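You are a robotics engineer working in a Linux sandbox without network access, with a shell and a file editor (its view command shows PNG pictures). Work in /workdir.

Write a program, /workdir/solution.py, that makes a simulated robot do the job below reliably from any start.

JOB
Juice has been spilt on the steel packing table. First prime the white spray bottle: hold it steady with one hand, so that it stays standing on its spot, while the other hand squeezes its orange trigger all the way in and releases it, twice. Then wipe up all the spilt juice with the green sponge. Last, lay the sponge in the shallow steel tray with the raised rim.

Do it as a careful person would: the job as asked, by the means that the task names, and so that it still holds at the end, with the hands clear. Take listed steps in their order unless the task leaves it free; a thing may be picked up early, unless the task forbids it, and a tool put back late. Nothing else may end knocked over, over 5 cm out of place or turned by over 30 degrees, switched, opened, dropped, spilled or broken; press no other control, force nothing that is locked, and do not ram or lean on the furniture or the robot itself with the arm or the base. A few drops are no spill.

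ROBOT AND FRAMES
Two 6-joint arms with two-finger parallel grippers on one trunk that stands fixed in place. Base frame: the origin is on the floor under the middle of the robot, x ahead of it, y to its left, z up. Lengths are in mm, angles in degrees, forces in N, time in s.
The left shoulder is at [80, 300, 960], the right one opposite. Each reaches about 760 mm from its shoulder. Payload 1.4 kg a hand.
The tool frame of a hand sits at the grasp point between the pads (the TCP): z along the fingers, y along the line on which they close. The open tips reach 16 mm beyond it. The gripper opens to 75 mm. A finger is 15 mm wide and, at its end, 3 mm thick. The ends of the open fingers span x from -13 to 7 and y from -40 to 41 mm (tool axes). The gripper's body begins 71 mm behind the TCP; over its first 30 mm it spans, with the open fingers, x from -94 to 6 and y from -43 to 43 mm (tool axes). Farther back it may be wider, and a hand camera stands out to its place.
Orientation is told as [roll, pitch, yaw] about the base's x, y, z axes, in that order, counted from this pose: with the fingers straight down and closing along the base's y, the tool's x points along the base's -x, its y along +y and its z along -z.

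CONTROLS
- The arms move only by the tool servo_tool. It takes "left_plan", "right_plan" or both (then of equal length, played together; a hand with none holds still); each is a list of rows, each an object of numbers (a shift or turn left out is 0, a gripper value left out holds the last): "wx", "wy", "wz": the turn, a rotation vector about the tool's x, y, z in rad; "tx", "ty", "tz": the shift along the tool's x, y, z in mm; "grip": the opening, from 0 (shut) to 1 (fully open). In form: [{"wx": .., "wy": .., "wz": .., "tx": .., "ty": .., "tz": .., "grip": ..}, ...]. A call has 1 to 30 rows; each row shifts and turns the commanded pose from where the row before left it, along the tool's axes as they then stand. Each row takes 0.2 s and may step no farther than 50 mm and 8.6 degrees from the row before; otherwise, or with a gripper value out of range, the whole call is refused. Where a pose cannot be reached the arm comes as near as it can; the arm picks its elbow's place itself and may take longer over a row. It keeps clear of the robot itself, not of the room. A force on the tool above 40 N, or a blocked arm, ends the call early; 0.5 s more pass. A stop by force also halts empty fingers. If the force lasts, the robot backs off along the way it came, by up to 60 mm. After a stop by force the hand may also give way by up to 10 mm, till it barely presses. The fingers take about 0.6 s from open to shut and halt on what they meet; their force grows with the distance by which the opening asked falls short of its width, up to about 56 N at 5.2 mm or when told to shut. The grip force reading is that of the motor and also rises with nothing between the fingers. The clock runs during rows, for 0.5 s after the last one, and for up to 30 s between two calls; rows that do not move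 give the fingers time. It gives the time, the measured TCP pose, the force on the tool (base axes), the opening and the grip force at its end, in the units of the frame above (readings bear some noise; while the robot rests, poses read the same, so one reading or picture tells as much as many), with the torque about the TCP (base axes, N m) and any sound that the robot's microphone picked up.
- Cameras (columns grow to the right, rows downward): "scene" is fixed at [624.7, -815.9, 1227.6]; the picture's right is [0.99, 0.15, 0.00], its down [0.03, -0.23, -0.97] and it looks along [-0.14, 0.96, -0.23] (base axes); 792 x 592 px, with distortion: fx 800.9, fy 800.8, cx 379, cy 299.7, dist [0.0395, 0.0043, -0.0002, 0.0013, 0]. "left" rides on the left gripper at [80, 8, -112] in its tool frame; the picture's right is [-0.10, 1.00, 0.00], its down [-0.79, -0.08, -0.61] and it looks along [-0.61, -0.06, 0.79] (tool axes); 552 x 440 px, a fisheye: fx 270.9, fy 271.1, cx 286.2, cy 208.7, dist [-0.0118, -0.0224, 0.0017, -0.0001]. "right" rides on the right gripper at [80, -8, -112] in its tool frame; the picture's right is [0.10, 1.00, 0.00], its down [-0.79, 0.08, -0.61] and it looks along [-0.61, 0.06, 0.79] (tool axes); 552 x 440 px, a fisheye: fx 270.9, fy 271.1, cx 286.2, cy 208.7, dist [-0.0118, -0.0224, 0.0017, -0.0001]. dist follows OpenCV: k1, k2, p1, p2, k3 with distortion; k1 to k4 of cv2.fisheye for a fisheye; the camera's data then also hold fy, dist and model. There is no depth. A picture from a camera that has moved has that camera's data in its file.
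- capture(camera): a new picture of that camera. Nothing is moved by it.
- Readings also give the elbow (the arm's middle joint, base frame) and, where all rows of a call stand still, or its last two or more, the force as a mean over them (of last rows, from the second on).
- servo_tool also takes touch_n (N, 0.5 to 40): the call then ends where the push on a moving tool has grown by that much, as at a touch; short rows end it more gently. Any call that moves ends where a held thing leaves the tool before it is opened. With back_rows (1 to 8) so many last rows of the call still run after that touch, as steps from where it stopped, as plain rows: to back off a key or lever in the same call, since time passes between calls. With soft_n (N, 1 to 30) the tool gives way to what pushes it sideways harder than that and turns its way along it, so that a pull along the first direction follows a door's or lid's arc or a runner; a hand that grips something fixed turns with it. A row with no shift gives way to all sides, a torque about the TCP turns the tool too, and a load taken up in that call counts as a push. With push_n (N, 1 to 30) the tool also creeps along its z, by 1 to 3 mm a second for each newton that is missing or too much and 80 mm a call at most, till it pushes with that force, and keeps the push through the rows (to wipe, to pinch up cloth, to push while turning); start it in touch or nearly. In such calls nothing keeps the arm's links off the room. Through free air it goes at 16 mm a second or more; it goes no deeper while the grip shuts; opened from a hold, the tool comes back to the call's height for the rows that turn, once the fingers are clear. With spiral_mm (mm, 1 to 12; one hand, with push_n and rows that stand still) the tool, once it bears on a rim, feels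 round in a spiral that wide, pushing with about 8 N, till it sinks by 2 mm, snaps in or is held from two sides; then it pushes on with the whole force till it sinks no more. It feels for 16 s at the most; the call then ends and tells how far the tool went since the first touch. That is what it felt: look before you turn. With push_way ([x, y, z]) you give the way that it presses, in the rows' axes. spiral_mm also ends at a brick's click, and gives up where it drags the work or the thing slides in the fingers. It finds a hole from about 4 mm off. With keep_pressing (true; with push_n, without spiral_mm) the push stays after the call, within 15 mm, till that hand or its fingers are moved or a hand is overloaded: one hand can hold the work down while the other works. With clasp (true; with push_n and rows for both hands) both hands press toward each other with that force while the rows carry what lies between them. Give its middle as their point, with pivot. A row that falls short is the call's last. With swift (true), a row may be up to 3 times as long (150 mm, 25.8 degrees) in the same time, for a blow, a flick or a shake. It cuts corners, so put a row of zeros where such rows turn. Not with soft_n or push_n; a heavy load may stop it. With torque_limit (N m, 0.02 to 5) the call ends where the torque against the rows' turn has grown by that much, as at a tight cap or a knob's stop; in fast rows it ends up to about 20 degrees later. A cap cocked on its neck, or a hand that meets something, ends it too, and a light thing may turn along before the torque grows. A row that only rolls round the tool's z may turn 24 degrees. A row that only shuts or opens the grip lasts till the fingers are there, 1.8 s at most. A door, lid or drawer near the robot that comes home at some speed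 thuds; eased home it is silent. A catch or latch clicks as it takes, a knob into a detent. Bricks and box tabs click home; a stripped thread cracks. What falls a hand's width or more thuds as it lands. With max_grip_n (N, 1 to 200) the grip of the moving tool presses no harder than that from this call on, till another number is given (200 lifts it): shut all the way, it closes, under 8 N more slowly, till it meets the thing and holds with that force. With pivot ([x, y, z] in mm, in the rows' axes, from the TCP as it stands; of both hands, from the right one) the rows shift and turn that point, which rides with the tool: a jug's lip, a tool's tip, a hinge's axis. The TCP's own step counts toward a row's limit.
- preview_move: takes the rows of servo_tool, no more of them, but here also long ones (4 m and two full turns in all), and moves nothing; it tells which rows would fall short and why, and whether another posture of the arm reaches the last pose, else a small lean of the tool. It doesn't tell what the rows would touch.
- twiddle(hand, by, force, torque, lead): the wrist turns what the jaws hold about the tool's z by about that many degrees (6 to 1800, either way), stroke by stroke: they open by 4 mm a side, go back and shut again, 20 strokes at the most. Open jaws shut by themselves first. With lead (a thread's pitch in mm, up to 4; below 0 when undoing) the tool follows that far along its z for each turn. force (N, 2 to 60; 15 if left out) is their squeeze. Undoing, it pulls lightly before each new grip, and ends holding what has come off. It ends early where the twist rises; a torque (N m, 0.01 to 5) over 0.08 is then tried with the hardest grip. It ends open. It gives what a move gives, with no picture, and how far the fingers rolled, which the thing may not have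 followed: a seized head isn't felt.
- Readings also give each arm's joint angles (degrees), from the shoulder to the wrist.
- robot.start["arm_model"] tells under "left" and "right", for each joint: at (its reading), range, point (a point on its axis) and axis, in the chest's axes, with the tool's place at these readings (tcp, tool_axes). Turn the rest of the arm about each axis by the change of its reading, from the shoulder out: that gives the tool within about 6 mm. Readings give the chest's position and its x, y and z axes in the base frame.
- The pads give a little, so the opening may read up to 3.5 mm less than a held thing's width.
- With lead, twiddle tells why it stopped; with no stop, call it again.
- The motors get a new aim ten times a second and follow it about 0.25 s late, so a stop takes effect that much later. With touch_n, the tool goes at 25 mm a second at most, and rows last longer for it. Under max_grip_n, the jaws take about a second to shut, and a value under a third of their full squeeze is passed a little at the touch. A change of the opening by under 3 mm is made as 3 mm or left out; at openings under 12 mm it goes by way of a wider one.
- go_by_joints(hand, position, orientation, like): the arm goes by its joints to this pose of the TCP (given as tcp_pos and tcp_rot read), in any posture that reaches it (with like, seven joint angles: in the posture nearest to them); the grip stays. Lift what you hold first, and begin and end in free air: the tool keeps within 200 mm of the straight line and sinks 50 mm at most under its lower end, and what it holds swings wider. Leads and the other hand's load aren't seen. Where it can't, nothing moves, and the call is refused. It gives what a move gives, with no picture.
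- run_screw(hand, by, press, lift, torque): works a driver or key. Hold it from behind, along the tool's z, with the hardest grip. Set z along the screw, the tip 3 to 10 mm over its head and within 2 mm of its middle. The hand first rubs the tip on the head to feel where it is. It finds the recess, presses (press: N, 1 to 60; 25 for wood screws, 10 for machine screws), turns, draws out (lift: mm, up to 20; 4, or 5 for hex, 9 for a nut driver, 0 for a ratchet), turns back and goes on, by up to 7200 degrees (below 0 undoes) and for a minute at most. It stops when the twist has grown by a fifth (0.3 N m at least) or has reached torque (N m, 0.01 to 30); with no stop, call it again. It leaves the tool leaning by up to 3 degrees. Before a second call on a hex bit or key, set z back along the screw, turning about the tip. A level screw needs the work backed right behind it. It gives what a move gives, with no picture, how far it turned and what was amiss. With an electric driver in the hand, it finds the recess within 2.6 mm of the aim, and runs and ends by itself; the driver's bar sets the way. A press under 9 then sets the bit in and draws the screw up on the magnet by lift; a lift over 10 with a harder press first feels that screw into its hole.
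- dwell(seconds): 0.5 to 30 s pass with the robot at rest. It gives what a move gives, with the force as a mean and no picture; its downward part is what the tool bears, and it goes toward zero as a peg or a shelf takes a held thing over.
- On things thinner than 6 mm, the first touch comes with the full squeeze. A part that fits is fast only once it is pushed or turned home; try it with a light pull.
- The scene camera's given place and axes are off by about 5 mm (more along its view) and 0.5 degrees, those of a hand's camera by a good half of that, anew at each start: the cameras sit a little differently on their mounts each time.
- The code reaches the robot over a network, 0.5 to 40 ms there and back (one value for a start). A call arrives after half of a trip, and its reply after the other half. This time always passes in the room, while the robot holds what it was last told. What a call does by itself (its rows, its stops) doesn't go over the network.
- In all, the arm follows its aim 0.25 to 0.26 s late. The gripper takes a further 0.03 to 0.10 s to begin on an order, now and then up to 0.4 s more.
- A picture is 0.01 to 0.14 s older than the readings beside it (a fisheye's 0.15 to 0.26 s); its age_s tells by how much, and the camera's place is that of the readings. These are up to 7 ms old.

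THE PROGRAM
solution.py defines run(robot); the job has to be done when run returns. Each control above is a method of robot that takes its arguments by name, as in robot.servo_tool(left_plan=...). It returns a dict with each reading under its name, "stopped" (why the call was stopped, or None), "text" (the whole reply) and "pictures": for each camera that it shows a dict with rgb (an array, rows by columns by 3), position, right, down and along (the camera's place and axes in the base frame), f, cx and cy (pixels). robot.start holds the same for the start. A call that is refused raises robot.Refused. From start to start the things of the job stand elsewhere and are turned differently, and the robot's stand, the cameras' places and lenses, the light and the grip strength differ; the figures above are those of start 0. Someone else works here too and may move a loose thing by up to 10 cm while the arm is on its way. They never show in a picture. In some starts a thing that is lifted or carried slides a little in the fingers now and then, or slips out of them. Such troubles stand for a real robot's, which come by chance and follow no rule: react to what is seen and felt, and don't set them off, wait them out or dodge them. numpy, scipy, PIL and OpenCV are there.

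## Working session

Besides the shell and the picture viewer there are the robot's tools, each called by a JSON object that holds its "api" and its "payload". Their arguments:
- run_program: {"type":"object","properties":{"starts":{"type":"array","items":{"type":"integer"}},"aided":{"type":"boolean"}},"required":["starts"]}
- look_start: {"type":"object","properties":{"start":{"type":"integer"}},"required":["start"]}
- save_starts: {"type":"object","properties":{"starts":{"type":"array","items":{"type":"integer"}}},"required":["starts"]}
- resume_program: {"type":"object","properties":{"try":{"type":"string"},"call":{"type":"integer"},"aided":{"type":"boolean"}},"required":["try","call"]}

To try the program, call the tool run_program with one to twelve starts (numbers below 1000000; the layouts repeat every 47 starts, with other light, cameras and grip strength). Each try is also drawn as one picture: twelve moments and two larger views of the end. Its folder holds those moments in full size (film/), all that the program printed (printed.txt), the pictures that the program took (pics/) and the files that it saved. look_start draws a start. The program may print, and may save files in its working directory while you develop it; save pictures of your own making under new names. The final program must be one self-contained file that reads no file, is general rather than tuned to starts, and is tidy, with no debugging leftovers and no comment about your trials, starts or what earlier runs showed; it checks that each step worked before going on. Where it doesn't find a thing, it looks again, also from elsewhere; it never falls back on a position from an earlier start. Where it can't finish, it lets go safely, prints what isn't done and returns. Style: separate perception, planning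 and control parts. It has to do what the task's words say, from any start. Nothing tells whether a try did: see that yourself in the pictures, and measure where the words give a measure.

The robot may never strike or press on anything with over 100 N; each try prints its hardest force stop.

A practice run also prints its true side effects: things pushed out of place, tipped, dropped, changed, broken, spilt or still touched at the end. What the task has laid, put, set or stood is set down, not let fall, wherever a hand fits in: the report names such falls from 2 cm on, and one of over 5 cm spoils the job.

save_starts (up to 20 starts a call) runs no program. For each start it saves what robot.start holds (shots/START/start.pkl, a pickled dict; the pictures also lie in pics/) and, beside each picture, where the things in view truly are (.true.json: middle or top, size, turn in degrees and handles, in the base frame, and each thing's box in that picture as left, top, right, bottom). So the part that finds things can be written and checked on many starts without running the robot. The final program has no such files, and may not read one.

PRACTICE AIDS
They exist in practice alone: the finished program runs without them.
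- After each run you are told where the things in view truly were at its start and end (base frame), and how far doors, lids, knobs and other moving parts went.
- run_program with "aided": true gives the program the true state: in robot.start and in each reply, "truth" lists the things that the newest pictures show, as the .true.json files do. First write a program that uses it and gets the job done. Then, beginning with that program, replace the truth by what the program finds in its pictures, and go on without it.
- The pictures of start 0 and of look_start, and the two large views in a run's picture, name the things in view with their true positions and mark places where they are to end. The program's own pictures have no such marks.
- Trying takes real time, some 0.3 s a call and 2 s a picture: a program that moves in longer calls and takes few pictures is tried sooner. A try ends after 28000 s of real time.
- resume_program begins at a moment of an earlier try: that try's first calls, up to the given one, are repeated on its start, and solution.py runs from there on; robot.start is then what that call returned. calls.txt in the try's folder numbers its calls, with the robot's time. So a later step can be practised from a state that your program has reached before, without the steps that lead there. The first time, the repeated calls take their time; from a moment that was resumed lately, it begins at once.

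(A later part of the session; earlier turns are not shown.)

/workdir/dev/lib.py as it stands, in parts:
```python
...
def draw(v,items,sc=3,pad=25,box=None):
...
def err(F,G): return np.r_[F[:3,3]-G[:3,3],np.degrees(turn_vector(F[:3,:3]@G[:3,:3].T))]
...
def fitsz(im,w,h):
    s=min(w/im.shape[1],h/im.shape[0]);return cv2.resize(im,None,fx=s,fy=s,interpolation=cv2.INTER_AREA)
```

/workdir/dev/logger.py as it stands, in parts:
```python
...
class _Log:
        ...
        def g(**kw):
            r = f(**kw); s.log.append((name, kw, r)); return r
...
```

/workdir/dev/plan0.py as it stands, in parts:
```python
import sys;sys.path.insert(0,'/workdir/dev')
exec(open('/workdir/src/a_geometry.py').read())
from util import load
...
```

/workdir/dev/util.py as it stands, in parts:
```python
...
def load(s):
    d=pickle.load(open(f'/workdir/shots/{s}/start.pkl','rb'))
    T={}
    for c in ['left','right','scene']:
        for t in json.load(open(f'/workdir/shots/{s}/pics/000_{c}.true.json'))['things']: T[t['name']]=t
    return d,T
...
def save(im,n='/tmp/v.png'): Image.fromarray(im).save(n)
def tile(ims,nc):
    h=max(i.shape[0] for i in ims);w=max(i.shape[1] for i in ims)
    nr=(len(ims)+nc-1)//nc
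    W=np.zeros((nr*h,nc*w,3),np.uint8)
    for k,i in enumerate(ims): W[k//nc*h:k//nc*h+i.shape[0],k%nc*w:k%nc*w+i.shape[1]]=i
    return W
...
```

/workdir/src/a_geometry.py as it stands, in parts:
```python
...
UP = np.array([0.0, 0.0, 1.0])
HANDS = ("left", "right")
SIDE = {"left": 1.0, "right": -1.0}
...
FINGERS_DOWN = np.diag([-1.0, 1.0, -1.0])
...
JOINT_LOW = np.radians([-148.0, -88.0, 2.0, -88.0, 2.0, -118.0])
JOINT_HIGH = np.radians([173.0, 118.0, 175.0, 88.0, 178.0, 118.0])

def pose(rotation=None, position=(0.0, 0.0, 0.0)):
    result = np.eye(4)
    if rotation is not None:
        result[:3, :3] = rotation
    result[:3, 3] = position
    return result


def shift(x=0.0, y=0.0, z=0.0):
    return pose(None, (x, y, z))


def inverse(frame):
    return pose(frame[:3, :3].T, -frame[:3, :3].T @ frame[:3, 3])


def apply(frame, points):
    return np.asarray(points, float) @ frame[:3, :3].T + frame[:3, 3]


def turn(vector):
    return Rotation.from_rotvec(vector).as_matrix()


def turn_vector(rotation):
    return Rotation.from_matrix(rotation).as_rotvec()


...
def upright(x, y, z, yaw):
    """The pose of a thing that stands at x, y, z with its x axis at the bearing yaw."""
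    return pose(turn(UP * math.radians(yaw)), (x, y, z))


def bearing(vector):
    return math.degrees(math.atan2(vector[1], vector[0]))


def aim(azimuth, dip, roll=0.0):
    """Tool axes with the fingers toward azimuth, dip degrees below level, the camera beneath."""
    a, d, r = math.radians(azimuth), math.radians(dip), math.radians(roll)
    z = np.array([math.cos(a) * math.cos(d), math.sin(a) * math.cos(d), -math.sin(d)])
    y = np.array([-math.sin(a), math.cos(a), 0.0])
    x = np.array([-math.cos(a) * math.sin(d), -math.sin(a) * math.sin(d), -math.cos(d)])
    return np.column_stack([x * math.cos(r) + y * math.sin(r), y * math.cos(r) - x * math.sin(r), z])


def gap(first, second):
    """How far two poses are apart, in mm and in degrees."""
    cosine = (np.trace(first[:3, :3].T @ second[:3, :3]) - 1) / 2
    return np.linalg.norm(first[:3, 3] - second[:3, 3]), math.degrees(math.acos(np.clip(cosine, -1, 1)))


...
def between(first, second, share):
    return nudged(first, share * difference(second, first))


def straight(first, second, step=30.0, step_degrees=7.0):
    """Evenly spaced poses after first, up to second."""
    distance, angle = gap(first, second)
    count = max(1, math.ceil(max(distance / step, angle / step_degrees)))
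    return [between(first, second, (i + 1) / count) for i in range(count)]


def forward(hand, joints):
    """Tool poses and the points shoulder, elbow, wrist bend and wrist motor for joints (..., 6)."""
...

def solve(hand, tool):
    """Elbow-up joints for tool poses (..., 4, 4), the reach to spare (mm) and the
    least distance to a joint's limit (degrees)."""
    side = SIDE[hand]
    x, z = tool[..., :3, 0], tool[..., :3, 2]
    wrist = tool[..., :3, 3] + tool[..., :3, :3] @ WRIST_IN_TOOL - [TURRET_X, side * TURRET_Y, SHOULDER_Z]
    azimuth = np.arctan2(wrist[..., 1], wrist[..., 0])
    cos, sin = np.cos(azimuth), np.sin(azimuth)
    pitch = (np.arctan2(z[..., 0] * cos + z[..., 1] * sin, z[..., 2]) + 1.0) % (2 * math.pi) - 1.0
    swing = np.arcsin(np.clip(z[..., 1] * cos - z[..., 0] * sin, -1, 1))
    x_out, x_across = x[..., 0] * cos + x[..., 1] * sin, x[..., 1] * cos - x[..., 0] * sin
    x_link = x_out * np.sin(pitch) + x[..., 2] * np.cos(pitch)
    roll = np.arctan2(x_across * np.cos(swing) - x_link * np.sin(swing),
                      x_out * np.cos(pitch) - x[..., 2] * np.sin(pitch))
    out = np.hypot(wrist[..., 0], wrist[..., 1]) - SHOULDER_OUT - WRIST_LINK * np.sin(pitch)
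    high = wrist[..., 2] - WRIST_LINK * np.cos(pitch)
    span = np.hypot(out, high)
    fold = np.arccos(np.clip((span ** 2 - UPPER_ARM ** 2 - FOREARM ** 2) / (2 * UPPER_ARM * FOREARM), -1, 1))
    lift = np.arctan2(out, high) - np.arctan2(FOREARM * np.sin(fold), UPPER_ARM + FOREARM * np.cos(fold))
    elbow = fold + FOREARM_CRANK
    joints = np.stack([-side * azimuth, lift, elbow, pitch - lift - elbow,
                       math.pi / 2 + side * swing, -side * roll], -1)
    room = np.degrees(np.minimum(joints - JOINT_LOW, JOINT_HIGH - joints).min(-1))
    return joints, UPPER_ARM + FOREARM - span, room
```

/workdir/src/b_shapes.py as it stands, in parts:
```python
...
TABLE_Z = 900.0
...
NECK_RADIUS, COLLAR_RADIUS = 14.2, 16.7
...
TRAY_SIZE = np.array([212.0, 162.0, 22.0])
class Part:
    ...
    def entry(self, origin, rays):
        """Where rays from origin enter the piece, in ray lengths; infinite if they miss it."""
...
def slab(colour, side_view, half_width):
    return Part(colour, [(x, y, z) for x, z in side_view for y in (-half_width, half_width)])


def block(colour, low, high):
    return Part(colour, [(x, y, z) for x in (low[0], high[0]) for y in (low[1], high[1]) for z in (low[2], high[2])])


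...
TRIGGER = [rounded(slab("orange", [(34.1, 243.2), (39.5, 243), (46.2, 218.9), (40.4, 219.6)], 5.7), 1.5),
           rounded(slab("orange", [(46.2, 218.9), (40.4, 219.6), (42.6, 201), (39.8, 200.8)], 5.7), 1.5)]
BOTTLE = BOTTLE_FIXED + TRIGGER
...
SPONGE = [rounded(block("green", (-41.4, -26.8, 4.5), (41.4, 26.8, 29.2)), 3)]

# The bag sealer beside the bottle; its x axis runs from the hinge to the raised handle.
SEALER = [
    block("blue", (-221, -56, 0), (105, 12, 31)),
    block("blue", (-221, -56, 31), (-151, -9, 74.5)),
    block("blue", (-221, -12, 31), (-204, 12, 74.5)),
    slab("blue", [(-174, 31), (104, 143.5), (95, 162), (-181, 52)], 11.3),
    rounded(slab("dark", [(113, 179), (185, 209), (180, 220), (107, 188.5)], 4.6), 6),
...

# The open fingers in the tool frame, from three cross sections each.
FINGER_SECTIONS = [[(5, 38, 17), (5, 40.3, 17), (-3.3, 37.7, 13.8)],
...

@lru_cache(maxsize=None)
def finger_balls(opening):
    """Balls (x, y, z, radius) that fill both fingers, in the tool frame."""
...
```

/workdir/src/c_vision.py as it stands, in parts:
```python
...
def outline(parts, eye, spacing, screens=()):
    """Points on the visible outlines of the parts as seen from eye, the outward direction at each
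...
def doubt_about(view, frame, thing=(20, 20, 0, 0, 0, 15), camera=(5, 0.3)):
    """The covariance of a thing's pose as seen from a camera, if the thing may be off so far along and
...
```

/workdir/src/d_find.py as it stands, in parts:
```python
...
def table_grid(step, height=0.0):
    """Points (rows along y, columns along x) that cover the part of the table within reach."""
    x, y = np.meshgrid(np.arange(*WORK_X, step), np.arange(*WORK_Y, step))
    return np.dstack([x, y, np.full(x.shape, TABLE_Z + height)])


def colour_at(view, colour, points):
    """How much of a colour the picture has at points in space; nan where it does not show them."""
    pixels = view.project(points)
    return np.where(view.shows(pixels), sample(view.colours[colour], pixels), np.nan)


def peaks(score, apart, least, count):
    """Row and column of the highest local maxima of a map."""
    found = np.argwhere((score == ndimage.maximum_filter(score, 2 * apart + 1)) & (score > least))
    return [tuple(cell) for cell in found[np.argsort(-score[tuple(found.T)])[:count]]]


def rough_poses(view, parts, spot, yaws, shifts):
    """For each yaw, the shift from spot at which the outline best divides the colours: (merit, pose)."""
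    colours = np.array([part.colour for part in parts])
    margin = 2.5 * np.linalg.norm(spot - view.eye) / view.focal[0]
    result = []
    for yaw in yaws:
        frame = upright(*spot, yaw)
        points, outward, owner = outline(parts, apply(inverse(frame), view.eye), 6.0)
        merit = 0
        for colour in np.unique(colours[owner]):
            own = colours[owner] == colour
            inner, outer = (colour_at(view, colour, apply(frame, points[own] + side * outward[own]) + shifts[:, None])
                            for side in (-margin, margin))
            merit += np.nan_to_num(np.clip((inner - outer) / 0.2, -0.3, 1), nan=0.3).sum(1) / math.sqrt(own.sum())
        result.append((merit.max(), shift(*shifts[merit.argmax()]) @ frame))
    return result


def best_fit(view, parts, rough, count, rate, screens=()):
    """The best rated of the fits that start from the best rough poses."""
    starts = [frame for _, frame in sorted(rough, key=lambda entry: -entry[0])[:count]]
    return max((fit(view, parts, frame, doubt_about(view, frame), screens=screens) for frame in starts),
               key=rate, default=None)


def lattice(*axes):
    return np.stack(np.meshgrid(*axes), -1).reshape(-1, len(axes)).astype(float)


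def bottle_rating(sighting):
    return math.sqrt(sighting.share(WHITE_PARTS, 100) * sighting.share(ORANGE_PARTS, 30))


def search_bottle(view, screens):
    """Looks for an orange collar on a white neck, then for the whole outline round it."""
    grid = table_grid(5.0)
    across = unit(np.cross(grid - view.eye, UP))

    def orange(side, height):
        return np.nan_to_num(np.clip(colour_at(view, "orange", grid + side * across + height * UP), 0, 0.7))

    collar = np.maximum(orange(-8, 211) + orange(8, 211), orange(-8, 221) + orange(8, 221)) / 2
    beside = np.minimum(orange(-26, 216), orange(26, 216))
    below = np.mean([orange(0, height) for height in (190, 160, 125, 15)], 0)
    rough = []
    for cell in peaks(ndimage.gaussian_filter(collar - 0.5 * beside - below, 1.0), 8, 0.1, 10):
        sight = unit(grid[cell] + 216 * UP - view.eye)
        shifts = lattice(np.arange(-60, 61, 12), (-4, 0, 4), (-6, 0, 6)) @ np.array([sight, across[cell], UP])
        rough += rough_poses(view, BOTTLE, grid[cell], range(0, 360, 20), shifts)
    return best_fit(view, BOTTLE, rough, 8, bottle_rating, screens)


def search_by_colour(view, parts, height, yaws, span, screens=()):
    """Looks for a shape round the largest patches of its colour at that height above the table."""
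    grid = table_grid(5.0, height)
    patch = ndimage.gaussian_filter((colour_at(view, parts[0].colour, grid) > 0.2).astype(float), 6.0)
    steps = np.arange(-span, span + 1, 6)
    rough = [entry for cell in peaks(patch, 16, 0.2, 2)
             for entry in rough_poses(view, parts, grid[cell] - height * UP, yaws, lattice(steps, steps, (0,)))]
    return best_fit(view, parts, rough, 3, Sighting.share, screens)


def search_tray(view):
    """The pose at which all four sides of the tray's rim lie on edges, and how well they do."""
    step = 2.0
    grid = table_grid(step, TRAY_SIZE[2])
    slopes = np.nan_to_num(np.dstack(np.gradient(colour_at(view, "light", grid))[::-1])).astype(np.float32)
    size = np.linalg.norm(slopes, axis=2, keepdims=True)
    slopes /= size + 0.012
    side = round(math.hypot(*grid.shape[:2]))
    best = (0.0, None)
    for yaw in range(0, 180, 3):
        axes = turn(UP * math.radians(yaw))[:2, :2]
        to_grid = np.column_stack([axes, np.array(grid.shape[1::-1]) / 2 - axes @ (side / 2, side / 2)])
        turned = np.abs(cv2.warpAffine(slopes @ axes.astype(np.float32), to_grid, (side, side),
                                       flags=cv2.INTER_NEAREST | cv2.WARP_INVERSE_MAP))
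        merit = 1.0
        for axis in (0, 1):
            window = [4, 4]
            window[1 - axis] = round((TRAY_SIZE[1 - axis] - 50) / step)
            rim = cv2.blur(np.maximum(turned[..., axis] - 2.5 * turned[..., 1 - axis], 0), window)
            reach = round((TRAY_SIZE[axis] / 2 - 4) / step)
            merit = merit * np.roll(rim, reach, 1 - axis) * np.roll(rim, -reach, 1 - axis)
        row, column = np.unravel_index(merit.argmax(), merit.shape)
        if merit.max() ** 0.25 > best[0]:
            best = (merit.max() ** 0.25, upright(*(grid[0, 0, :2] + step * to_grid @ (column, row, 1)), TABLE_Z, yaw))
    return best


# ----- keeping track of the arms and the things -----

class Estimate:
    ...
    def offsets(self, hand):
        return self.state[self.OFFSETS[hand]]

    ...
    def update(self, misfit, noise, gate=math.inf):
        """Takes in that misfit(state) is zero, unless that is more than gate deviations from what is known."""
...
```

View /tmp/v.png

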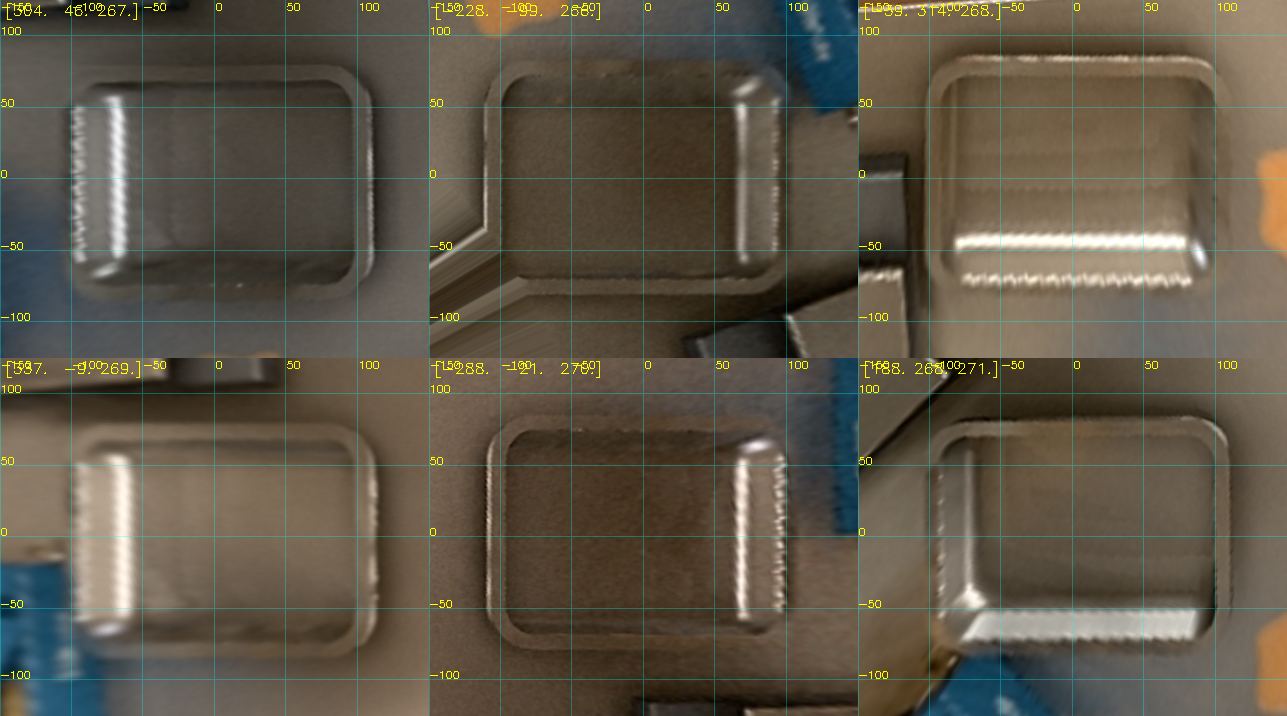

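```bash
cd /workdir/dev; python3 - <<'E'
s=open('/workdir/src/d_find.py').read()
a=s.index('def search_tray(view):');b=s.index('# ----- keeping track')
s=s[:a]+'''def rim_support(view, frame):
    """How well all sides and corners of a tray at frame show as a light band."""
    points, outward = apply(frame, TRAY_RIM), TRAY_RIM_OUTWARD @ frame[:3, :3].T
    inner, rim, outer = (np.mean([colour_at(view, "light", points + (out + more) * outward) for more in (-1.5, 1.5)], 0)
                         for out in (-8.5, 0, 8.5))
    rise = np.nan_to_num(np.clip([rim - inner, rim - outer], -0.05, 0.05).mean(-1) / 0.05, nan=0.1)
    return np.sqrt(np.maximum(rise, -0.3 * rise).mean(0)).mean() ** 2


def search_tray(view):
    """The likeliest pose of the tray and its support."""
    step = 2.0
    grid = table_grid(step, TRAY_SIZE[2])
    slopes = np.nan_to_num(np.dstack(np.gradient(colour_at(view, "light", grid))[::-1])).astype(np.float32)
    slopes /= np.linalg.norm(slopes, axis=2, keepdims=True) + 0.008
    frames = []
    for yaw in range(0, 180, 3):
        axes = turn(UP * math.radians(yaw))
        points, outward = ((field.reshape(-1, 3) @ axes.T)[:, :2] for field in (TRAY_RIM, TRAY_RIM_OUTWARD))
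        pattern = np.zeros((141, 141, 2), np.float32)
        for side in (-1, 1):
            columns, rows = ((points + 5 * side * outward) / step + 70).round().astype(int).T
            np.add.at(pattern, (rows, columns), -side * outward / len(points))
        match = sum(cv2.filter2D(slopes[..., axis], -1, pattern[..., axis]) for axis in (0, 1))
        frames += [upright(*grid[cell][:2], TABLE_Z, yaw)
                   for cell in peaks(ndimage.gaussian_filter(match, 0.8), 5, 0.05, 3)]
    return max(((rim_support(view, frame), frame) for frame in frames), key=lambda entry: entry[0], default=(0, None))


'''+s[b:]
open('/workdir/src/d_find.py','w').write(s)
s=open('/workdir/src/b_shapes.py').read()
s=s.replace('''# The bag sealer beside''','''
def rim_line(half_x, half_y, radius, z):
    """Points on the four corners and four sides of a rounded rectangle (8, n, 3) and their outward directions."""
    centres = np.array([(1, 1, 0), (-1, 1, 0), (-1, -1, 0), (1, -1, 0)]) * (half_x - radius, half_y - radius, 0) + z * UP
    share = np.linspace(0, 1, 24)[:, None]
    cores, angles = [], []
    for index, (centre, following) in enumerate(zip(centres, np.roll(centres, -1, 0))):
        cores += [centre + 0 * share, centre + share * (following - centre)]
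        angles += [(index + share) * math.pi / 2, (index + 1 + 0 * share) * math.pi / 2]
    outward = np.concatenate([np.cos(angles), np.sin(angles), 0 * np.array(angles)], -1)
    return np.array(cores) + radius * outward, outward


TRAY_RIM, TRAY_RIM_OUTWARD = rim_line(TRAY_SIZE[0] / 2 - 5, TRAY_SIZE[1] / 2 - 5, 24.0, TRAY_SIZE[2])

# The bag sealer beside''')
open('/workdir/src/b_shapes.py','w').write(s)
E
cat > t5.py <<'E'
from lib import *
import time
for s,i,v,G in pickle.load(open('/tmp/views.pkl','rb')):
    if i<4:
        t=time.time();m,F=search_tray(v);print(s,i,'%.2f %.2f'%(m,rim_support(v,G['tray'])),err(F,G['tray'])[[0,1,5]],'%.1f'%(time.time()-t))
E
python3 t5.py
```

```text
1 0 0.43 0.23 [  -3.    6. -176.] 1.8
1 1 0.70 0.62 [-3.  2.  1.] 1.3
1 2 0.41 0.36 [ 165.   10. -116.] 1.3
1 3 0.44 0.10 [ 347.  298. -146.] 1.4
12 0 0.51 0.33 [ -32.   17. -180.] 1.4
12 1 0.50 0.38 [438. 147. 135.] 1.7
12 2 0.46 0.32 [140.   5.  90.] 1.3
12 3 0.53 0.10 [434. 137.  69.] 1.3
26 0 0.49 0.21 [340. 101.  19.] 1.3
26 1 0.69 0.54 [-4.  3.  1.] 1.4
26 2 0.53 0.56 [-2. -9.  1.] 1.2
26 3 0.49 0.10 [382. 253. -35.] 1.3
29 0 0.32 0.23 [ 333.  109. -130.] 1.4
29 1 0.82 0.58 [-7.  3. -1.] 1.4
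29 2 0.64 0.61 [-3.  1.  2.] 1.4
29 3 0.41 0.11 [259. 227.   2.] 1.3
3 0 0.42 0.24 [263. 127.  61.] 1.3
3 1 0.67 0.51 [ -3.   3. 178.] 1.4
3 2 0.49 0.36 [291. 115.  94.] 1.9
3 3 0.41 0.10 [315. 203.  43.] 1.7
4 0 0.42 0.18 [-148. -224.  -46.] 1.3
4 1 0.63 0.45 [-4.  2.  2.] 1.4
4 2 0.52 0.46 [-6. -2.  2.] 1.4
4 3 0.49 0.14 [352. 106. -91.] 1.4
```

```bash
cd /workdir/dev; python3 - <<'E'
s=open('/workdir/src/d_find.py').read()
a=s.index('def rim_support(');b=s.index('# ----- keeping track')
s=s[:a]+'''def rim_support(view, frame):
    """How well the picture's edges run along all sides and corners of the rim of a tray at frame."""
    outward = TRAY_RIM_OUTWARD @ frame[:3, :3].T
    points = apply(frame, TRAY_RIM) + np.linspace(-7, 7, 8)[:, None, None, None] * outward
    across, along = (colour_at(view, "light", points + 1.5 * way) - colour_at(view, "light", points - 1.5 * way)
                     for way in (outward, np.cross(outward, UP)))
    agreement = np.nan_to_num((across ** 2 - along ** 2) / (across ** 2 + along ** 2 + 0.01 ** 2), nan=0.05)
    return np.sqrt(np.maximum(agreement.mean((0, 2)), 0)).mean() ** 2


def search_tray(view):
    """The support of the likeliest pose of the tray, and that pose."""
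    step = 2.0
    grid = table_grid(step, TRAY_SIZE[2])
    along_y, along_x = np.nan_to_num(np.gradient(colour_at(view, "light", grid)))
    grain = (along_x + 1j * along_y) ** 2
    grain /= np.abs(grain) + 0.007 ** 2
    frames = []
    for yaw in range(0, 180, 3):
        spin = np.exp(1j * math.radians(yaw))
        points, outward = (field.reshape(-1, 3) @ (spin, 1j * spin, 0) for field in (TRAY_RIM, TRAY_RIM_OUTWARD))
        pattern = np.zeros((141, 141), complex)
        for out in (-6, -4, 0, 4, 6):
            cells = (points + out * outward) / step + (70.5 + 70.5j)
            np.add.at(pattern, (cells.imag.astype(int), cells.real.astype(int)), outward ** 2 / 5 / len(points))
        match = sum(cv2.filter2D(np.float32(half(grain)), -1, np.float32(half(pattern))) for half in (np.real, np.imag))
        frames += [upright(*grid[cell][:2], TABLE_Z, yaw) for cell in peaks(match, 5, 0.1, 3)]
    return max(((rim_support(view, frame), frame) for frame in frames), key=lambda entry: entry[0], default=(0, None))


'''+s[b:]
open('/workdir/src/d_find.py','w').write(s)
E
python3 t5.py
```

```text
1 0 0.43 0.40 [3. 2. 1.] 1.7
1 1 0.53 0.44 [ 3. 12.  1.] 1.5
1 2 0.51 0.42 [ 3.  8. -5.] 1.3
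1 3 0.34 0.05 [ 401.  314. -131.] 1.3
12 0 0.44 0.41 [  -2.    7. -180.] 1.3
12 1 0.47 0.46 [  2.   7. 177.] 1.3
12 2 0.42 0.39 [   4.    3. -180.] 1.3
12 3 0.36 0.05 [462.  67. 132.] 1.3
26 0 0.31 0.20 [-4. 33.  1.] 1.3
26 1 0.52 0.49 [0. 3. 1.] 1.3
26 2 0.47 0.39 [ 6. -3.  1.] 1.3
26 3 0.33 0.08 [-10. 501.   7.] 1.3
29 0 0.37 0.20 [-29.  23. -85.] 1.4
29 1 0.57 0.55 [-1.  1. -1.] 1.3
29 2 0.59 0.56 [-1.  5. -4.] 1.3
29 3 0.40 0.09 [-93. 513. -85.] 1.4
3 0 0.33 0.29 [-17.  17.  91.] 1.4
3 1 0.46 0.39 [-1.  5.  1.] 1.4
3 2 0.43 0.29 [ 9. -1.  1.] 1.4
3 3 0.29 0.11 [ 43. 507.  91.] 1.4
4 0 0.46 0.33 [-22.  28.  -4.] 1.8
4 1 0.51 0.55 [-2.  2. -1.] 1.4
4 2 0.50 0.21 [ 14. -12.   2.] 1.4
4 3 0.34 0.10 [-150.  306.  -49.] 1.4
```

```bash
cd /workdir/dev; cat > t6.py <<'E'
from lib import *
import time
ims=[]
for s,i,v,G in pickle.load(open('/tmp/views.pkl','rb')):
    if i>=2:
        sc=[(q,G['sealer']) for q in SEALER]
        t=time.time();f=search_bottle(v,sc);g=fit(v,BOTTLE,G['bottle'],doubt_about(v,G['bottle']),screens=sc)
        print(s,i,'%.2f %.2f %.2f | %.2f %.2f %.2f'%(bottle_rating(f),f.share(WHITE_PARTS),f.share(ORANGE_PARTS),bottle_rating(g),g.share(WHITE_PARTS),g.share(ORANGE_PARTS)),err(f.frame,G['bottle'])[[0,1,2,5]],err(g.frame,G['bottle'])[[0,1,2,5]],'%.1f'%(time.time()-t))
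        if s in(1,12) or (s,i)==(3,3): ims.append(fitsz(draw(v,[(BOTTLE,f.frame)],pad=50),330,480))
save(tile(ims,5))
E
python3 t6.py
```

```text
1 2 0.47 0.56 0.60 | 0.43 0.66 0.42 [73.7 -8.8  3.5  3.8] [ 5.8 -2.8 -1.2  0.5] 1.0
1 3 0.57 0.80 0.60 | 0.51 0.77 0.50 [28.  18.5  0.3 -1.5] [ 8.7  5.2 -0.3  0.6] 1.2
1 4 0.63 0.53 0.86 | 0.65 0.54 0.90 [-1.9 -0.3 -1.4 -0.2] [-0.1 -0.5 -0.6 -0.1] 2.4
1 5 0.14 0.16 0.11 | 0.45 0.73 0.50 [-226.4 -130.8  -35.2  -48.1] [ 0.8 -2.2 -0.1  1.2] 2.4
12 2 0.52 0.80 0.50 | 0.51 0.79 0.50 [ 2.  -3.   0.2  1.4] [ 1.5 -2.9  0.1  1. ] 0.9
12 3 0.56 0.47 0.67 | 0.83 0.80 0.86 [ 90.5  67.1   1.6 -10. ] [ 6.4  5.1 -0.3 -0.8] 0.9
12 4 0.57 0.62 0.80 | 0.60 0.63 0.85 [ 0.5 -0.7  0.2 -0.1] [ 0.3 -0.6 -0.1 -0.2] 1.6
12 5 0.35 0.18 0.66 | 0.67 0.65 0.69 [-162.4 -149.2  -14.   -78.4] [ 0.6 -3.9  0.9  1.4] 1.7
26 2 0.91 0.92 0.91 | 0.91 0.92 0.89 [-1.4  0.8  5.  -0.7] [-0.9  0.7  4.9  0. ] 0.9
26 3 0.79 0.76 0.83 | 0.80 0.78 0.83 [ 2.6  2.4 -0.9  1.3] [ 3.   2.6 -0.9  1.3] 1.2
26 4 0.82 0.84 0.81 | 0.82 0.84 0.80 [-4.7  3.5 -0.  -1.6] [-4.7  3.5 -0.  -1.5] 1.6
26 5 0.79 0.77 0.81 | 0.79 0.77 0.81 [-1.4 -3.3 -1.7  0.1] [ 0.2 -2.  -0.6  0.2] 1.6
29 2 0.81 0.90 0.88 | 0.80 0.91 0.84 [ 3.2 -3.1 -0.3  0.8] [ 2.  -2.5  0.1  0.9] 0.7
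29 3 0.87 0.84 0.91 | 0.84 0.82 0.86 [ 4.5  4.  -0.9  0.9] [ 4.5  4.1 -1.   0.3] 0.7
29 4 0.77 0.75 0.79 | 0.79 0.79 0.79 [-9.3  0.9 -3.   0.6] [-7.3 -0.1 -1.5  0.1] 1.6
29 5 0.78 0.68 0.89 | 0.77 0.68 0.88 [ 2.2 -1.1  1.5 -1.7] [ 1.8 -1.4  1.5 -1.4] 1.7
3 2 0.85 0.86 0.83 | 0.85 0.87 0.83 [2.3 1.1 3.2 0.5] [2.7 0.9 3.1 0.6] 1.2
3 3 0.34 0.35 0.34 | 0.50 0.67 0.55 [309.1 221.   -8.9  83.8] [ 5.2  3.9 -0.8 -0.3] 0.8
3 4 0.86 0.83 0.90 | 0.85 0.82 0.88 [-3.9  0.6 -0.2  0.3] [-4.3  0.7 -0.8  0.1] 1.6
3 5 0.70 0.64 1.00 | 0.71 0.66 1.00 [ 3.4 -0.6  0.9  0.5] [ 1.8 -1.8 -0.6  0.5] 1.5
4 2 0.76 0.71 0.82 | 0.85 0.85 0.86 [ 7.6 -0.9  6.2 -4.8] [-5.2  1.2  6.2  0.3] 0.8
4 3 0.61 0.55 0.69 | 0.86 0.76 0.99 [28.9 40.1 -0.2 43.2] [2.  3.6 0.4 0.8] 1.0
4 4 0.87 0.89 0.86 | 0.87 0.86 0.87 [-14.2   3.6  12.3   0.5] [-14.5   3.8  11.3   0.6] 1.6
4 5 0.75 0.70 0.81 | 0.74 0.69 0.79 [0.3 0.1 2.7 0.4] [ 0.1 -0.1  2.  -0.1] 1.5
```

View /tmp/v.png

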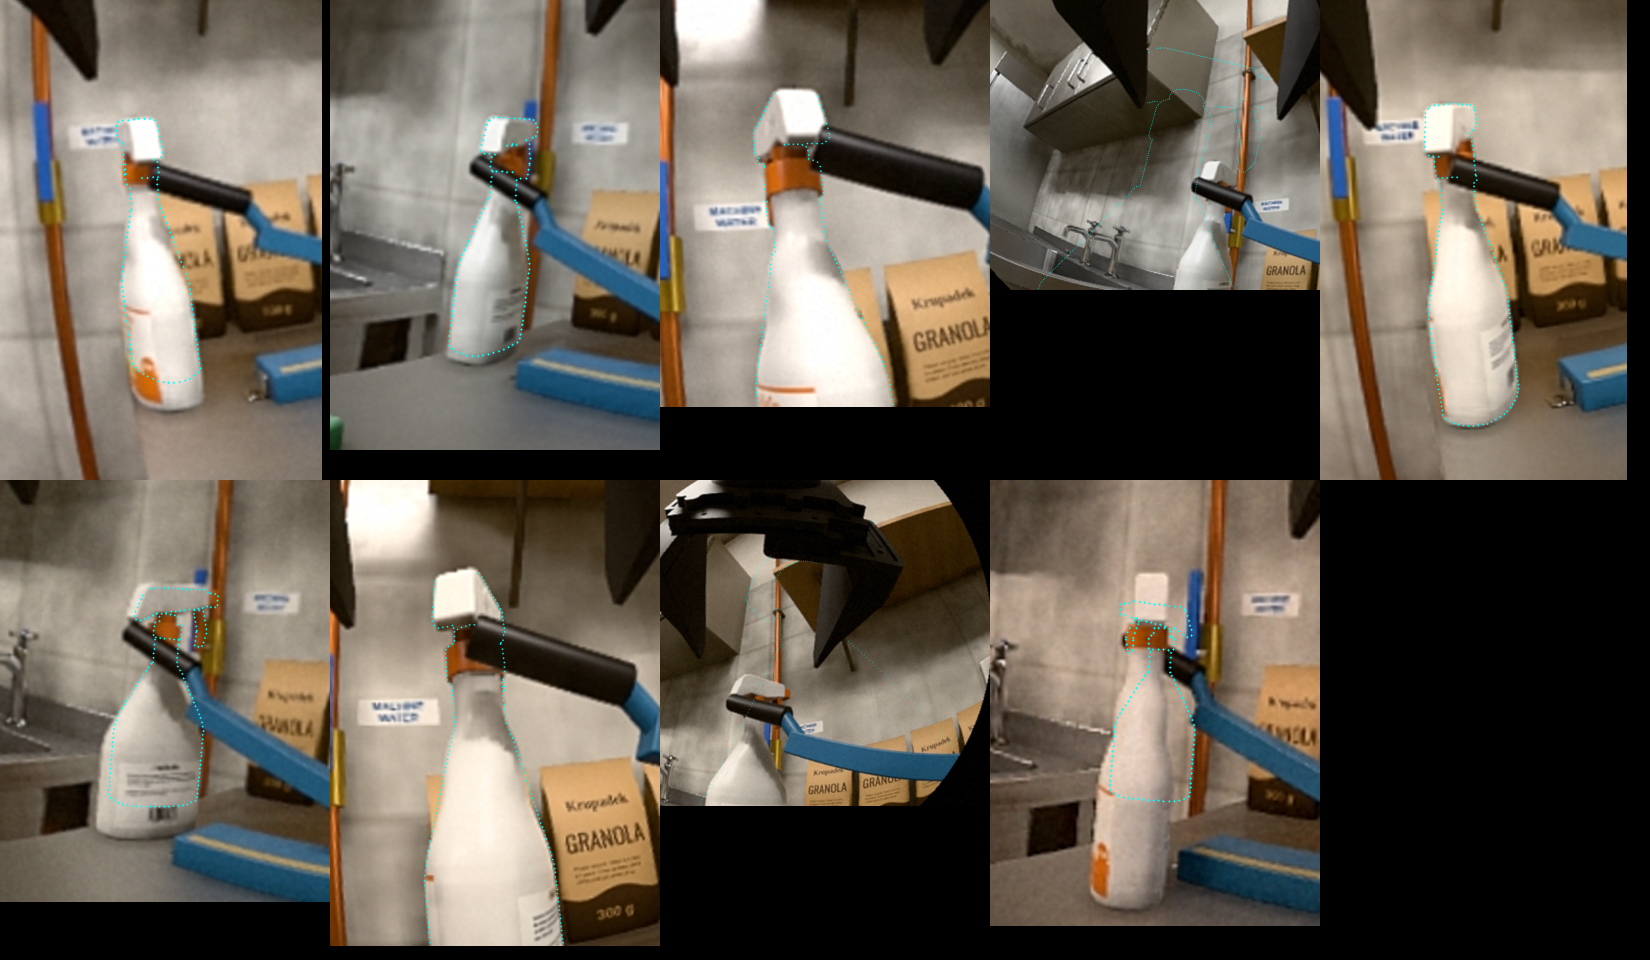

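```bash
cd /workdir/dev; python3 - <<'E'
s=open('/workdir/src/d_find.py').read()
a=s.index('def bottle_rating(');b=s.index('def search_by_colour')
s=s[:a]+'''def bottle_rating(sighting):
    return math.sqrt(sighting.share(WHITE_PARTS, 70) * sighting.share(ORANGE_PARTS, 18))


def search_bottle(view, screens):
    """Looks for the bearings of an orange collar on a white neck, then along them for the whole outline."""
    angles = np.radians(bearing(view.frame[:3, 2]) + np.arange(-70, 70, 0.25))
    sights = np.column_stack([np.cos(angles), np.sin(angles), 0 * angles])
    ranges = np.geomspace(110, 800, 70)
    foot = np.r_[view.eye[:2], TABLE_Z]
    grid, across = foot + ranges[:, None, None] * sights, np.cross(sights, UP)

    def orange(side, height):
        return np.nan_to_num(np.clip(colour_at(view, "orange", grid + side * across + height * UP), 0, 0.7))

    collar = np.max([orange(-7, height) + orange(7, height) for height in (211, 220, 229)], 0) / 2
    beside = np.minimum(orange(-26, 216), orange(26, 216))
    below = np.mean([orange(0, height) for height in (190, 160, 125)], 0)
    rough = []
    for index, in peaks(ndimage.gaussian_filter(collar - 0.5 * beside - below, 2.0).max(0), 12, 0.08, 5):
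        shifts = lattice(ranges - 350, (-5, 0, 5), (-4, 4)) @ np.array([sights[index], across[index], UP])
        rough += rough_poses(view, BOTTLE, foot + 350 * sights[index], range(0, 360, 20), shifts)
    return best_fit(view, BOTTLE, rough, 8, bottle_rating, screens)


'''+s[b:]
s=s.replace("margin = 2.5 * np.linalg.norm(spot - view.eye) / view.focal[0]","margin = 2.5 * np.linalg.norm(spot + shifts - view.eye, axis=1)[:, None, None] / view.focal[0]")
open('/workdir/src/d_find.py','w').write(s)
E
python3 t6.py
```

```text
1 2 0.55 0.55 0.50 | 0.56 0.66 0.42 [70.1 -8.5  3.9  3.9] [ 5.8 -2.8 -1.2  0.5] 2.9
1 3 0.73 0.79 0.60 | 0.65 0.77 0.50 [29.7 19.7 -0.1 -1.8] [ 8.7  5.2 -0.3  0.6] 2.5
1 4 0.70 0.55 0.88 | 0.70 0.54 0.90 [-3.2 -0.1 -2.4 -0.3] [-0.1 -0.5 -0.6 -0.1] 1.8
1 5 0.31 0.37 0.27 | 0.64 0.73 0.50 [270.4  72.1   9.6  57. ] [ 0.8 -2.2 -0.1  1.2] 1.7
12 2 0.66 0.78 0.50 | 0.66 0.79 0.50 [ 1.5 -2.9  0.4  1.4] [ 1.5 -2.9  0.1  1. ] 1.7
12 3 0.83 0.81 0.86 | 0.83 0.80 0.86 [ 7.6  6.  -0.2  0.1] [ 6.4  5.1 -0.3 -0.8] 1.7
12 4 0.73 0.64 0.75 | 0.75 0.63 0.85 [-1.1 -0.4 -0.9  0.2] [ 0.3 -0.6 -0.1 -0.2] 1.8
12 5 0.67 0.64 0.70 | 0.67 0.65 0.69 [ 0.7 -3.9  1.2  1.4] [ 0.6 -3.9  0.9  1.4] 1.7
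26 2 0.91 0.92 0.91 | 0.91 0.92 0.89 [-1.2  0.8  5.  -0.8] [-0.9  0.7  4.9  0. ] 1.8
26 3 0.62 0.63 0.60 | 0.80 0.78 0.83 [30.2 17.8 -0.9 93.9] [ 3.   2.6 -0.9  1.3] 1.7
26 4 0.82 0.84 0.81 | 0.82 0.84 0.80 [-4.9  3.5  0.1 -1.5] [-4.7  3.5 -0.  -1.5] 1.9
26 5 0.80 0.78 0.81 | 0.79 0.77 0.81 [-0.4 -2.6 -1.   0.1] [ 0.2 -2.  -0.6  0.2] 1.8
29 2 0.89 0.91 0.88 | 0.88 0.91 0.84 [ 2.8 -2.9 -0.2  0.8] [ 2.  -2.5  0.1  0.9] 1.4
29 3 0.86 0.82 0.89 | 0.84 0.82 0.86 [ 4.3  3.9 -0.9  1. ] [ 4.5  4.1 -1.   0.3] 2.0
29 4 0.81 0.81 0.82 | 0.79 0.79 0.79 [-8.4  0.5 -2.2  0.4] [-7.3 -0.1 -1.5  0.1] 1.9
29 5 0.78 0.68 0.89 | 0.77 0.68 0.88 [ 2.1 -1.2  1.4 -1.7] [ 1.8 -1.4  1.5 -1.4] 1.7
3 2 0.85 0.87 0.83 | 0.85 0.87 0.83 [2.4 1.  3.2 0.6] [2.7 0.9 3.1 0.6] 1.6
3 3 0.40 0.49 0.30 | 0.64 0.67 0.55 [206.  168.1  -8.4 -26.7] [ 5.2  3.9 -0.8 -0.3] 1.6
3 4 0.85 0.82 0.88 | 0.85 0.82 0.88 [-4.2  0.7 -0.6  0.2] [-4.3  0.7 -0.8  0.1] 1.7
3 5 0.80 0.64 1.00 | 0.82 0.66 1.00 [ 3.1 -1.   0.6  0.2] [ 1.8 -1.8 -0.6  0.5] 1.7
4 2 0.86 0.86 0.86 | 0.85 0.85 0.86 [-5.3  1.2  6.2  0.1] [-5.2  1.2  6.2  0.3] 2.1
4 3 0.86 0.76 0.97 | 0.86 0.76 0.99 [1.9 3.5 0.4 0.6] [2.  3.6 0.4 0.8] 1.6
4 4 0.87 0.88 0.86 | 0.87 0.86 0.87 [-14.7   3.9  11.3   0.7] [-14.5   3.8  11.3   0.6] 2.0
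4 5 0.75 0.70 0.80 | 0.74 0.69 0.79 [ 0.  -0.2  2.2  0.2] [ 0.1 -0.1  2.  -0.1] 2.4
```

```bash
cd /workdir; python3 - <<'E'
s=open('/workdir/src/a_geometry.py').read()
a=s.index('def pose(');b=s.index('def shift(')
s=s[:a]+'''def pose(rotation=np.eye(3), position=(0.0, 0.0, 0.0)):
    result = np.zeros(np.broadcast_shapes(np.shape(rotation)[:-2], np.shape(position)[:-1]) + (4, 4))
    result[..., :3, :3], result[..., :3, 3], result[..., 3, 3] = rotation, position, 1.0
    return result


def stacked(*values):
    return np.stack(np.broadcast_arrays(*values), -1).astype(float)


'''+s[b:]
s=s.replace("return pose(None, (x, y, z))","return pose(position=stacked(x, y, z))")
s=s.replace("return pose(turn(UP * math.radians(yaw)), (x, y, z))","return pose(turn(stacked(0, 0, np.radians(yaw))), stacked(x, y, z))")
a=s.index('    a, d, r = math.radians(azimuth)');b=s.index('def gap(')
s=s[:a]+'''    return Rotation.from_euler("ZYZ", stacked(azimuth, 90 + dip, roll), degrees=True).as_matrix()


'''+s[b:]
s=s.replace('''def solve(hand, tool):
    """Elbow-up joints for tool poses (..., 4, 4), the reach to spare (mm) and the
    least distance to a joint's limit (degrees)."""''','''def solve(hand, tool, offsets=0.0):
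    """Elbow-up joints for tool poses (..., 4, 4), the reach to spare (mm) and the least distance
    to a joint's limit (degrees), if the joints stand offsets beyond their readings."""''')
s=s.replace("np.minimum(joints - JOINT_LOW, JOINT_HIGH - joints)","np.minimum(joints - offsets - JOINT_LOW, JOINT_HIGH - joints + offsets)")
open('/workdir/src/a_geometry.py','w').write(s)
E
cat > src/e_plan.py <<'E'


# =============================================================================
# PLANNING
# =============================================================================

class Field:
    """The distance from some parts, tabulated."""

    MARGIN = 80.0

    def __init__(self, parts, step):
        corners = np.vstack([part.corners for part in parts])
        self.low, self.step = corners.min(0) - self.MARGIN, step
        inside = np.zeros(((corners.max(0) + self.MARGIN - self.low) / step).astype(int), bool)
        for part in parts:
            first, last = ((limit - self.low) // step for limit in (part.corners.min(0), part.corners.max(0)))
            cells = lattice(*map(np.arange, first, last + 2))
            for face in part.faces:
                cells = cells[(self.low + cells * step) @ face[:3] + face[3] < 0.4 * step]
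            inside[tuple(cells.astype(int).T)] = True
        self.table = np.float32(ndimage.distance_transform_edt(~inside) * step)

    def __call__(self, frame, points):
        cells = (apply(inverse(frame), points) - self.low) / self.step
        near = ((cells > 0) & (cells < np.array(self.table.shape) - 1)).all(-1)
        distance = np.full(near.shape, self.MARGIN)
        distance[near] = ndimage.map_coordinates(self.table, cells[near].T, order=1)
        return distance


@lru_cache(maxsize=None)
def field(name):
    return Field(*{"bottle": (BOTTLE, 2.0), "head": (BOTTLE[2:4], 2.0), "trigger": (TRIGGER, 2.0),
                   "sponge": (SPONGE, 3.0), "sealer": (SEALER + SEALER_LINK, 3.0), "tray": (TRAY, 4.0)}[name])


class Scene:
    """The things on the table and the arms' joint offsets, as the planners take them."""

    def __init__(self, places, offsets):
        self.places, self.offsets = places, offsets

    def without(self, name):
        return Scene({key: frame for key, frame in self.places.items() if key != name}, self.offsets)

    def solve(self, hand, tools):
        return solve(hand, tools, self.offsets[hand])

    def distance(self, points):
        """How far points are from the table and the things on it."""
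        distance = points[..., 2] - TABLE_Z
        for name, frame in self.places.items():
            distance = np.minimum(distance, field(name)(frame, points))
        return distance


def shortfall(value, least, ample):
    """A cost that grows from 0 at an ample value to 3 at the least, and is prohibitive below that."""
    return 3 * (np.maximum(ample - value, 0) / (ample - least)) ** 2 + PROHIBITIVE * (value < least)


PROHIBITIVE = 100.0


def reach_cost(scene, hand, tools):
    joints, spare, room = scene.solve(hand, tools)
    return joints, shortfall(spare, 3, 20) + shortfall(room, 2, 12)


def ball_gap(first, second):
    """The least distance between two sets of balls, each a pair of centres (..., n, 3) and radii."""
    (a, radii_a), (b, radii_b) = first, second
    square = (a ** 2).sum(-1)[..., :, None] + (b ** 2).sum(-1)[..., None, :] - 2 * a @ np.swapaxes(b, -1, -2)
    return (np.sqrt(np.maximum(square, 0)) - radii_a[:, None] - radii_b).min((-1, -2))


# ----- the two grasps on the bottle, in its frame -----

def squeeze_grasps(u):
    """Pinches across trigger and collar for numbers u (n, 6) from -1 to 1: poses, openings and costs."""
    skew, dip, roll, height = 36 * u[:, 1], 5 + 30 * u[:, 2], 22 * u[:, 3], 199 + 5 * u[:, 4]
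    axes = aim(np.where(u[:, 0] < 0, -90, 90) + skew, dip, roll)
    across = axes[:, :, 1] * np.sign(axes[:, :1, 1])
    front = 47.5 * across[:, 0] + 7 * np.abs(across[:, 1]) + np.maximum(3 * across[:, 2], 16 * across[:, 2])
    back = -COLLAR_RADIUS + np.minimum(8 * across[:, 2], 16 * across[:, 2])
    depth = np.maximum(44 * axes[:, 0, 2], 0) - 8
    position = (height[:, None] * UP + across * ((front + back) / 2)[:, None] + axes[:, :, 2] * depth[:, None]
                + axes[:, :, 0] * 44 * axes[:, :1, 0])
    cost = (skew / 20) ** 2 + (dip / 30) ** 2 + (roll / 14) ** 2 + ((height - 201) / 6) ** 2
    return pose(axes, position), front - back, cost
E
python3 - <<'E'
s=open('/workdir/src/b_shapes.py').read()
s=s.replace('''# The open fingers in''','''SEALER_LINK = [slab("blue", [(95, 162), (104, 143.5), (122, 180), (108, 192)], 8)]

# The open fingers in''')
s=s.replace("TRAY_RIM, TRAY_RIM_OUTWARD =","TRAY = [block(\"light\", TRAY_SIZE * (-0.5, -0.5, 0), TRAY_SIZE * (0.5, 0.5, 1))]\nTRAY_RIM, TRAY_RIM_OUTWARD =")
a=s.index('@lru_cache(maxsize=None)\ndef finger_balls');
s=s[:a]+'''def finger_balls():
    """Balls (x, y, z, radius) that fill both shut fingers, in the tool frame."""
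    balls = []
    for side in (-1, 1):
        for z, edge, fin in [(14, 5, -6), (6, 6, -13), (-5, 7, -21), (-18, 9, -30), (-32, 11, -41),
                             (-45, 12, -58), (-59, 13, -92)]:
            radius = max(2.5, 1.5 + 0.155 * (16 - z))
            count = max(2, math.ceil((edge - fin - 2 * radius) / max(1.5 * radius, 7)) + 1)
            balls += [(x, side * radius, z, radius) for x in np.linspace(edge - radius, fin + radius, count)]
    return balls


HAND_BALLS = np.array(finger_balls()
                      + [(x, y, -78, 12) for x in np.linspace(-84, -4, 5) for y in np.linspace(-33, 33, 4)]
                      + [(-44, 0, z, 31) for z in (-105, -130, -155, -175)] + [(-82, 0, -98, 18)]
                      + [(x, 0, -122, 8) for x in (0, 20, 40, 60)] + [(88, 0, -121, 21)], float)
FINGERS = slice(0, len(finger_balls()))
BEHIND_FINGERS = slice(FINGERS.stop, None)


def arm_balls(hand, joints, opening):
    """Centres (..., n, 3) and radii (n) of balls that fill fingers, palm, camera, wrist and forearm."""
    tool, points = forward(hand, joints)
    centres = HAND_BALLS[:, :3] @ np.swapaxes(tool[..., :3, :3], -1, -2) + tool[..., None, :3, 3]
    half = np.asarray(opening, float)[..., None, None] / 2 * np.sign(HAND_BALLS[FINGERS, 1:2])
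    centres[..., FINGERS, :] += half * tool[..., None, :3, 1]
    elbow, bend, motor = points[..., 1:2, :], points[..., 2:3, :], points[..., 3:4, :]
    forearm = bend + (elbow - bend) * np.linspace(0, 1, 6)[:, None]
    return np.concatenate([centres, motor, forearm], -2), np.r_[HAND_BALLS[:, 3], 42, 40, 36, 36, 36, 36, 45]
'''
open('/workdir/src/b_shapes.py','w').write(s)
E
cat > dev/e3.py <<'E'
def rd(r,h): return pose(Rotation.from_euler('xyz',r[h+'_tcp_rot'],degrees=True).as_matrix()@FINGERS_DOWN,r[h+'_tcp_pos'])
def rq(r,h): return np.radians(np.delete(r[h+'_joint angles'],2))
def rows(a,ps):
    o=[]
    for p in ps:
        d=inverse(a)@p;w=turn_vector(d[:3,:3]);o.append(dict(zip(['wx','wy','wz','tx','ty','tz'],map(float,[*w,*d[:3,3]]))));a=p
    return o
def run(robot):
    np.set_printoptions(precision=1,suppress=True,linewidth=200)
    cmd={h:rd(robot.start,h) for h in HANDS}
    def go(T):
        n=max(len(straight(cmd[h],T[h])) for h in T)
        r=robot.servo_tool(**{h+'_plan':rows(cmd[h],[between(cmd[h],T[h],min(1,(i+1)/n)) for i in range(n+2)]) for h in T});cmd.update(T)
        if r['stopped'] or 'reach' in r['text']: print(r['text'])
        return r
    go({h:pose(aim(0,85),(cmd[h][0,3],cmd[h][1,3],1020)) for h in HANDS})
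    home={h:pose(aim(0,20),(400,SIDE[h]*300,1250)) for h in HANDS};go(home)
    for dz,al,ar in[(55,-25,40),(-110,-25,40),(-40,-45,45),(0,-70,70)]:
        L=pose(aim(al,0),(520,0,1330+dz));R=pose(aim(ar,0),(520,0,1330))
        r=go({'left':L,'right':R@shift(z=-130)})
        ps=[R@shift(z=z) for z in np.arange(-124,50,6)]
        g=[round(float(ball_gap(arm_balls('left',rq(r,'left'),75),arm_balls('right',solve('right',p)[0],75)))) for p in ps]
        print(list(enumerate(g,1)));p=robot.preview_move(right_plan=rows(cmd['right'],ps));print(p['text'][:600])
        go(home)
    R=pose(aim(0,-20),(680,-300,1300));go({'right':R});ps=[R@shift(z=z) for z in np.arange(55,84,1)]
    print([(i+1,round(float(solve('right',p)[1]),1)) for i,p in enumerate(ps)]);p=robot.preview_move(right_plan=rows(cmd['right'],ps));print(p['text'][:900],list(p))
E
cat src/*.py dev/e3.py > solution.py
```

```text
(no output)
```

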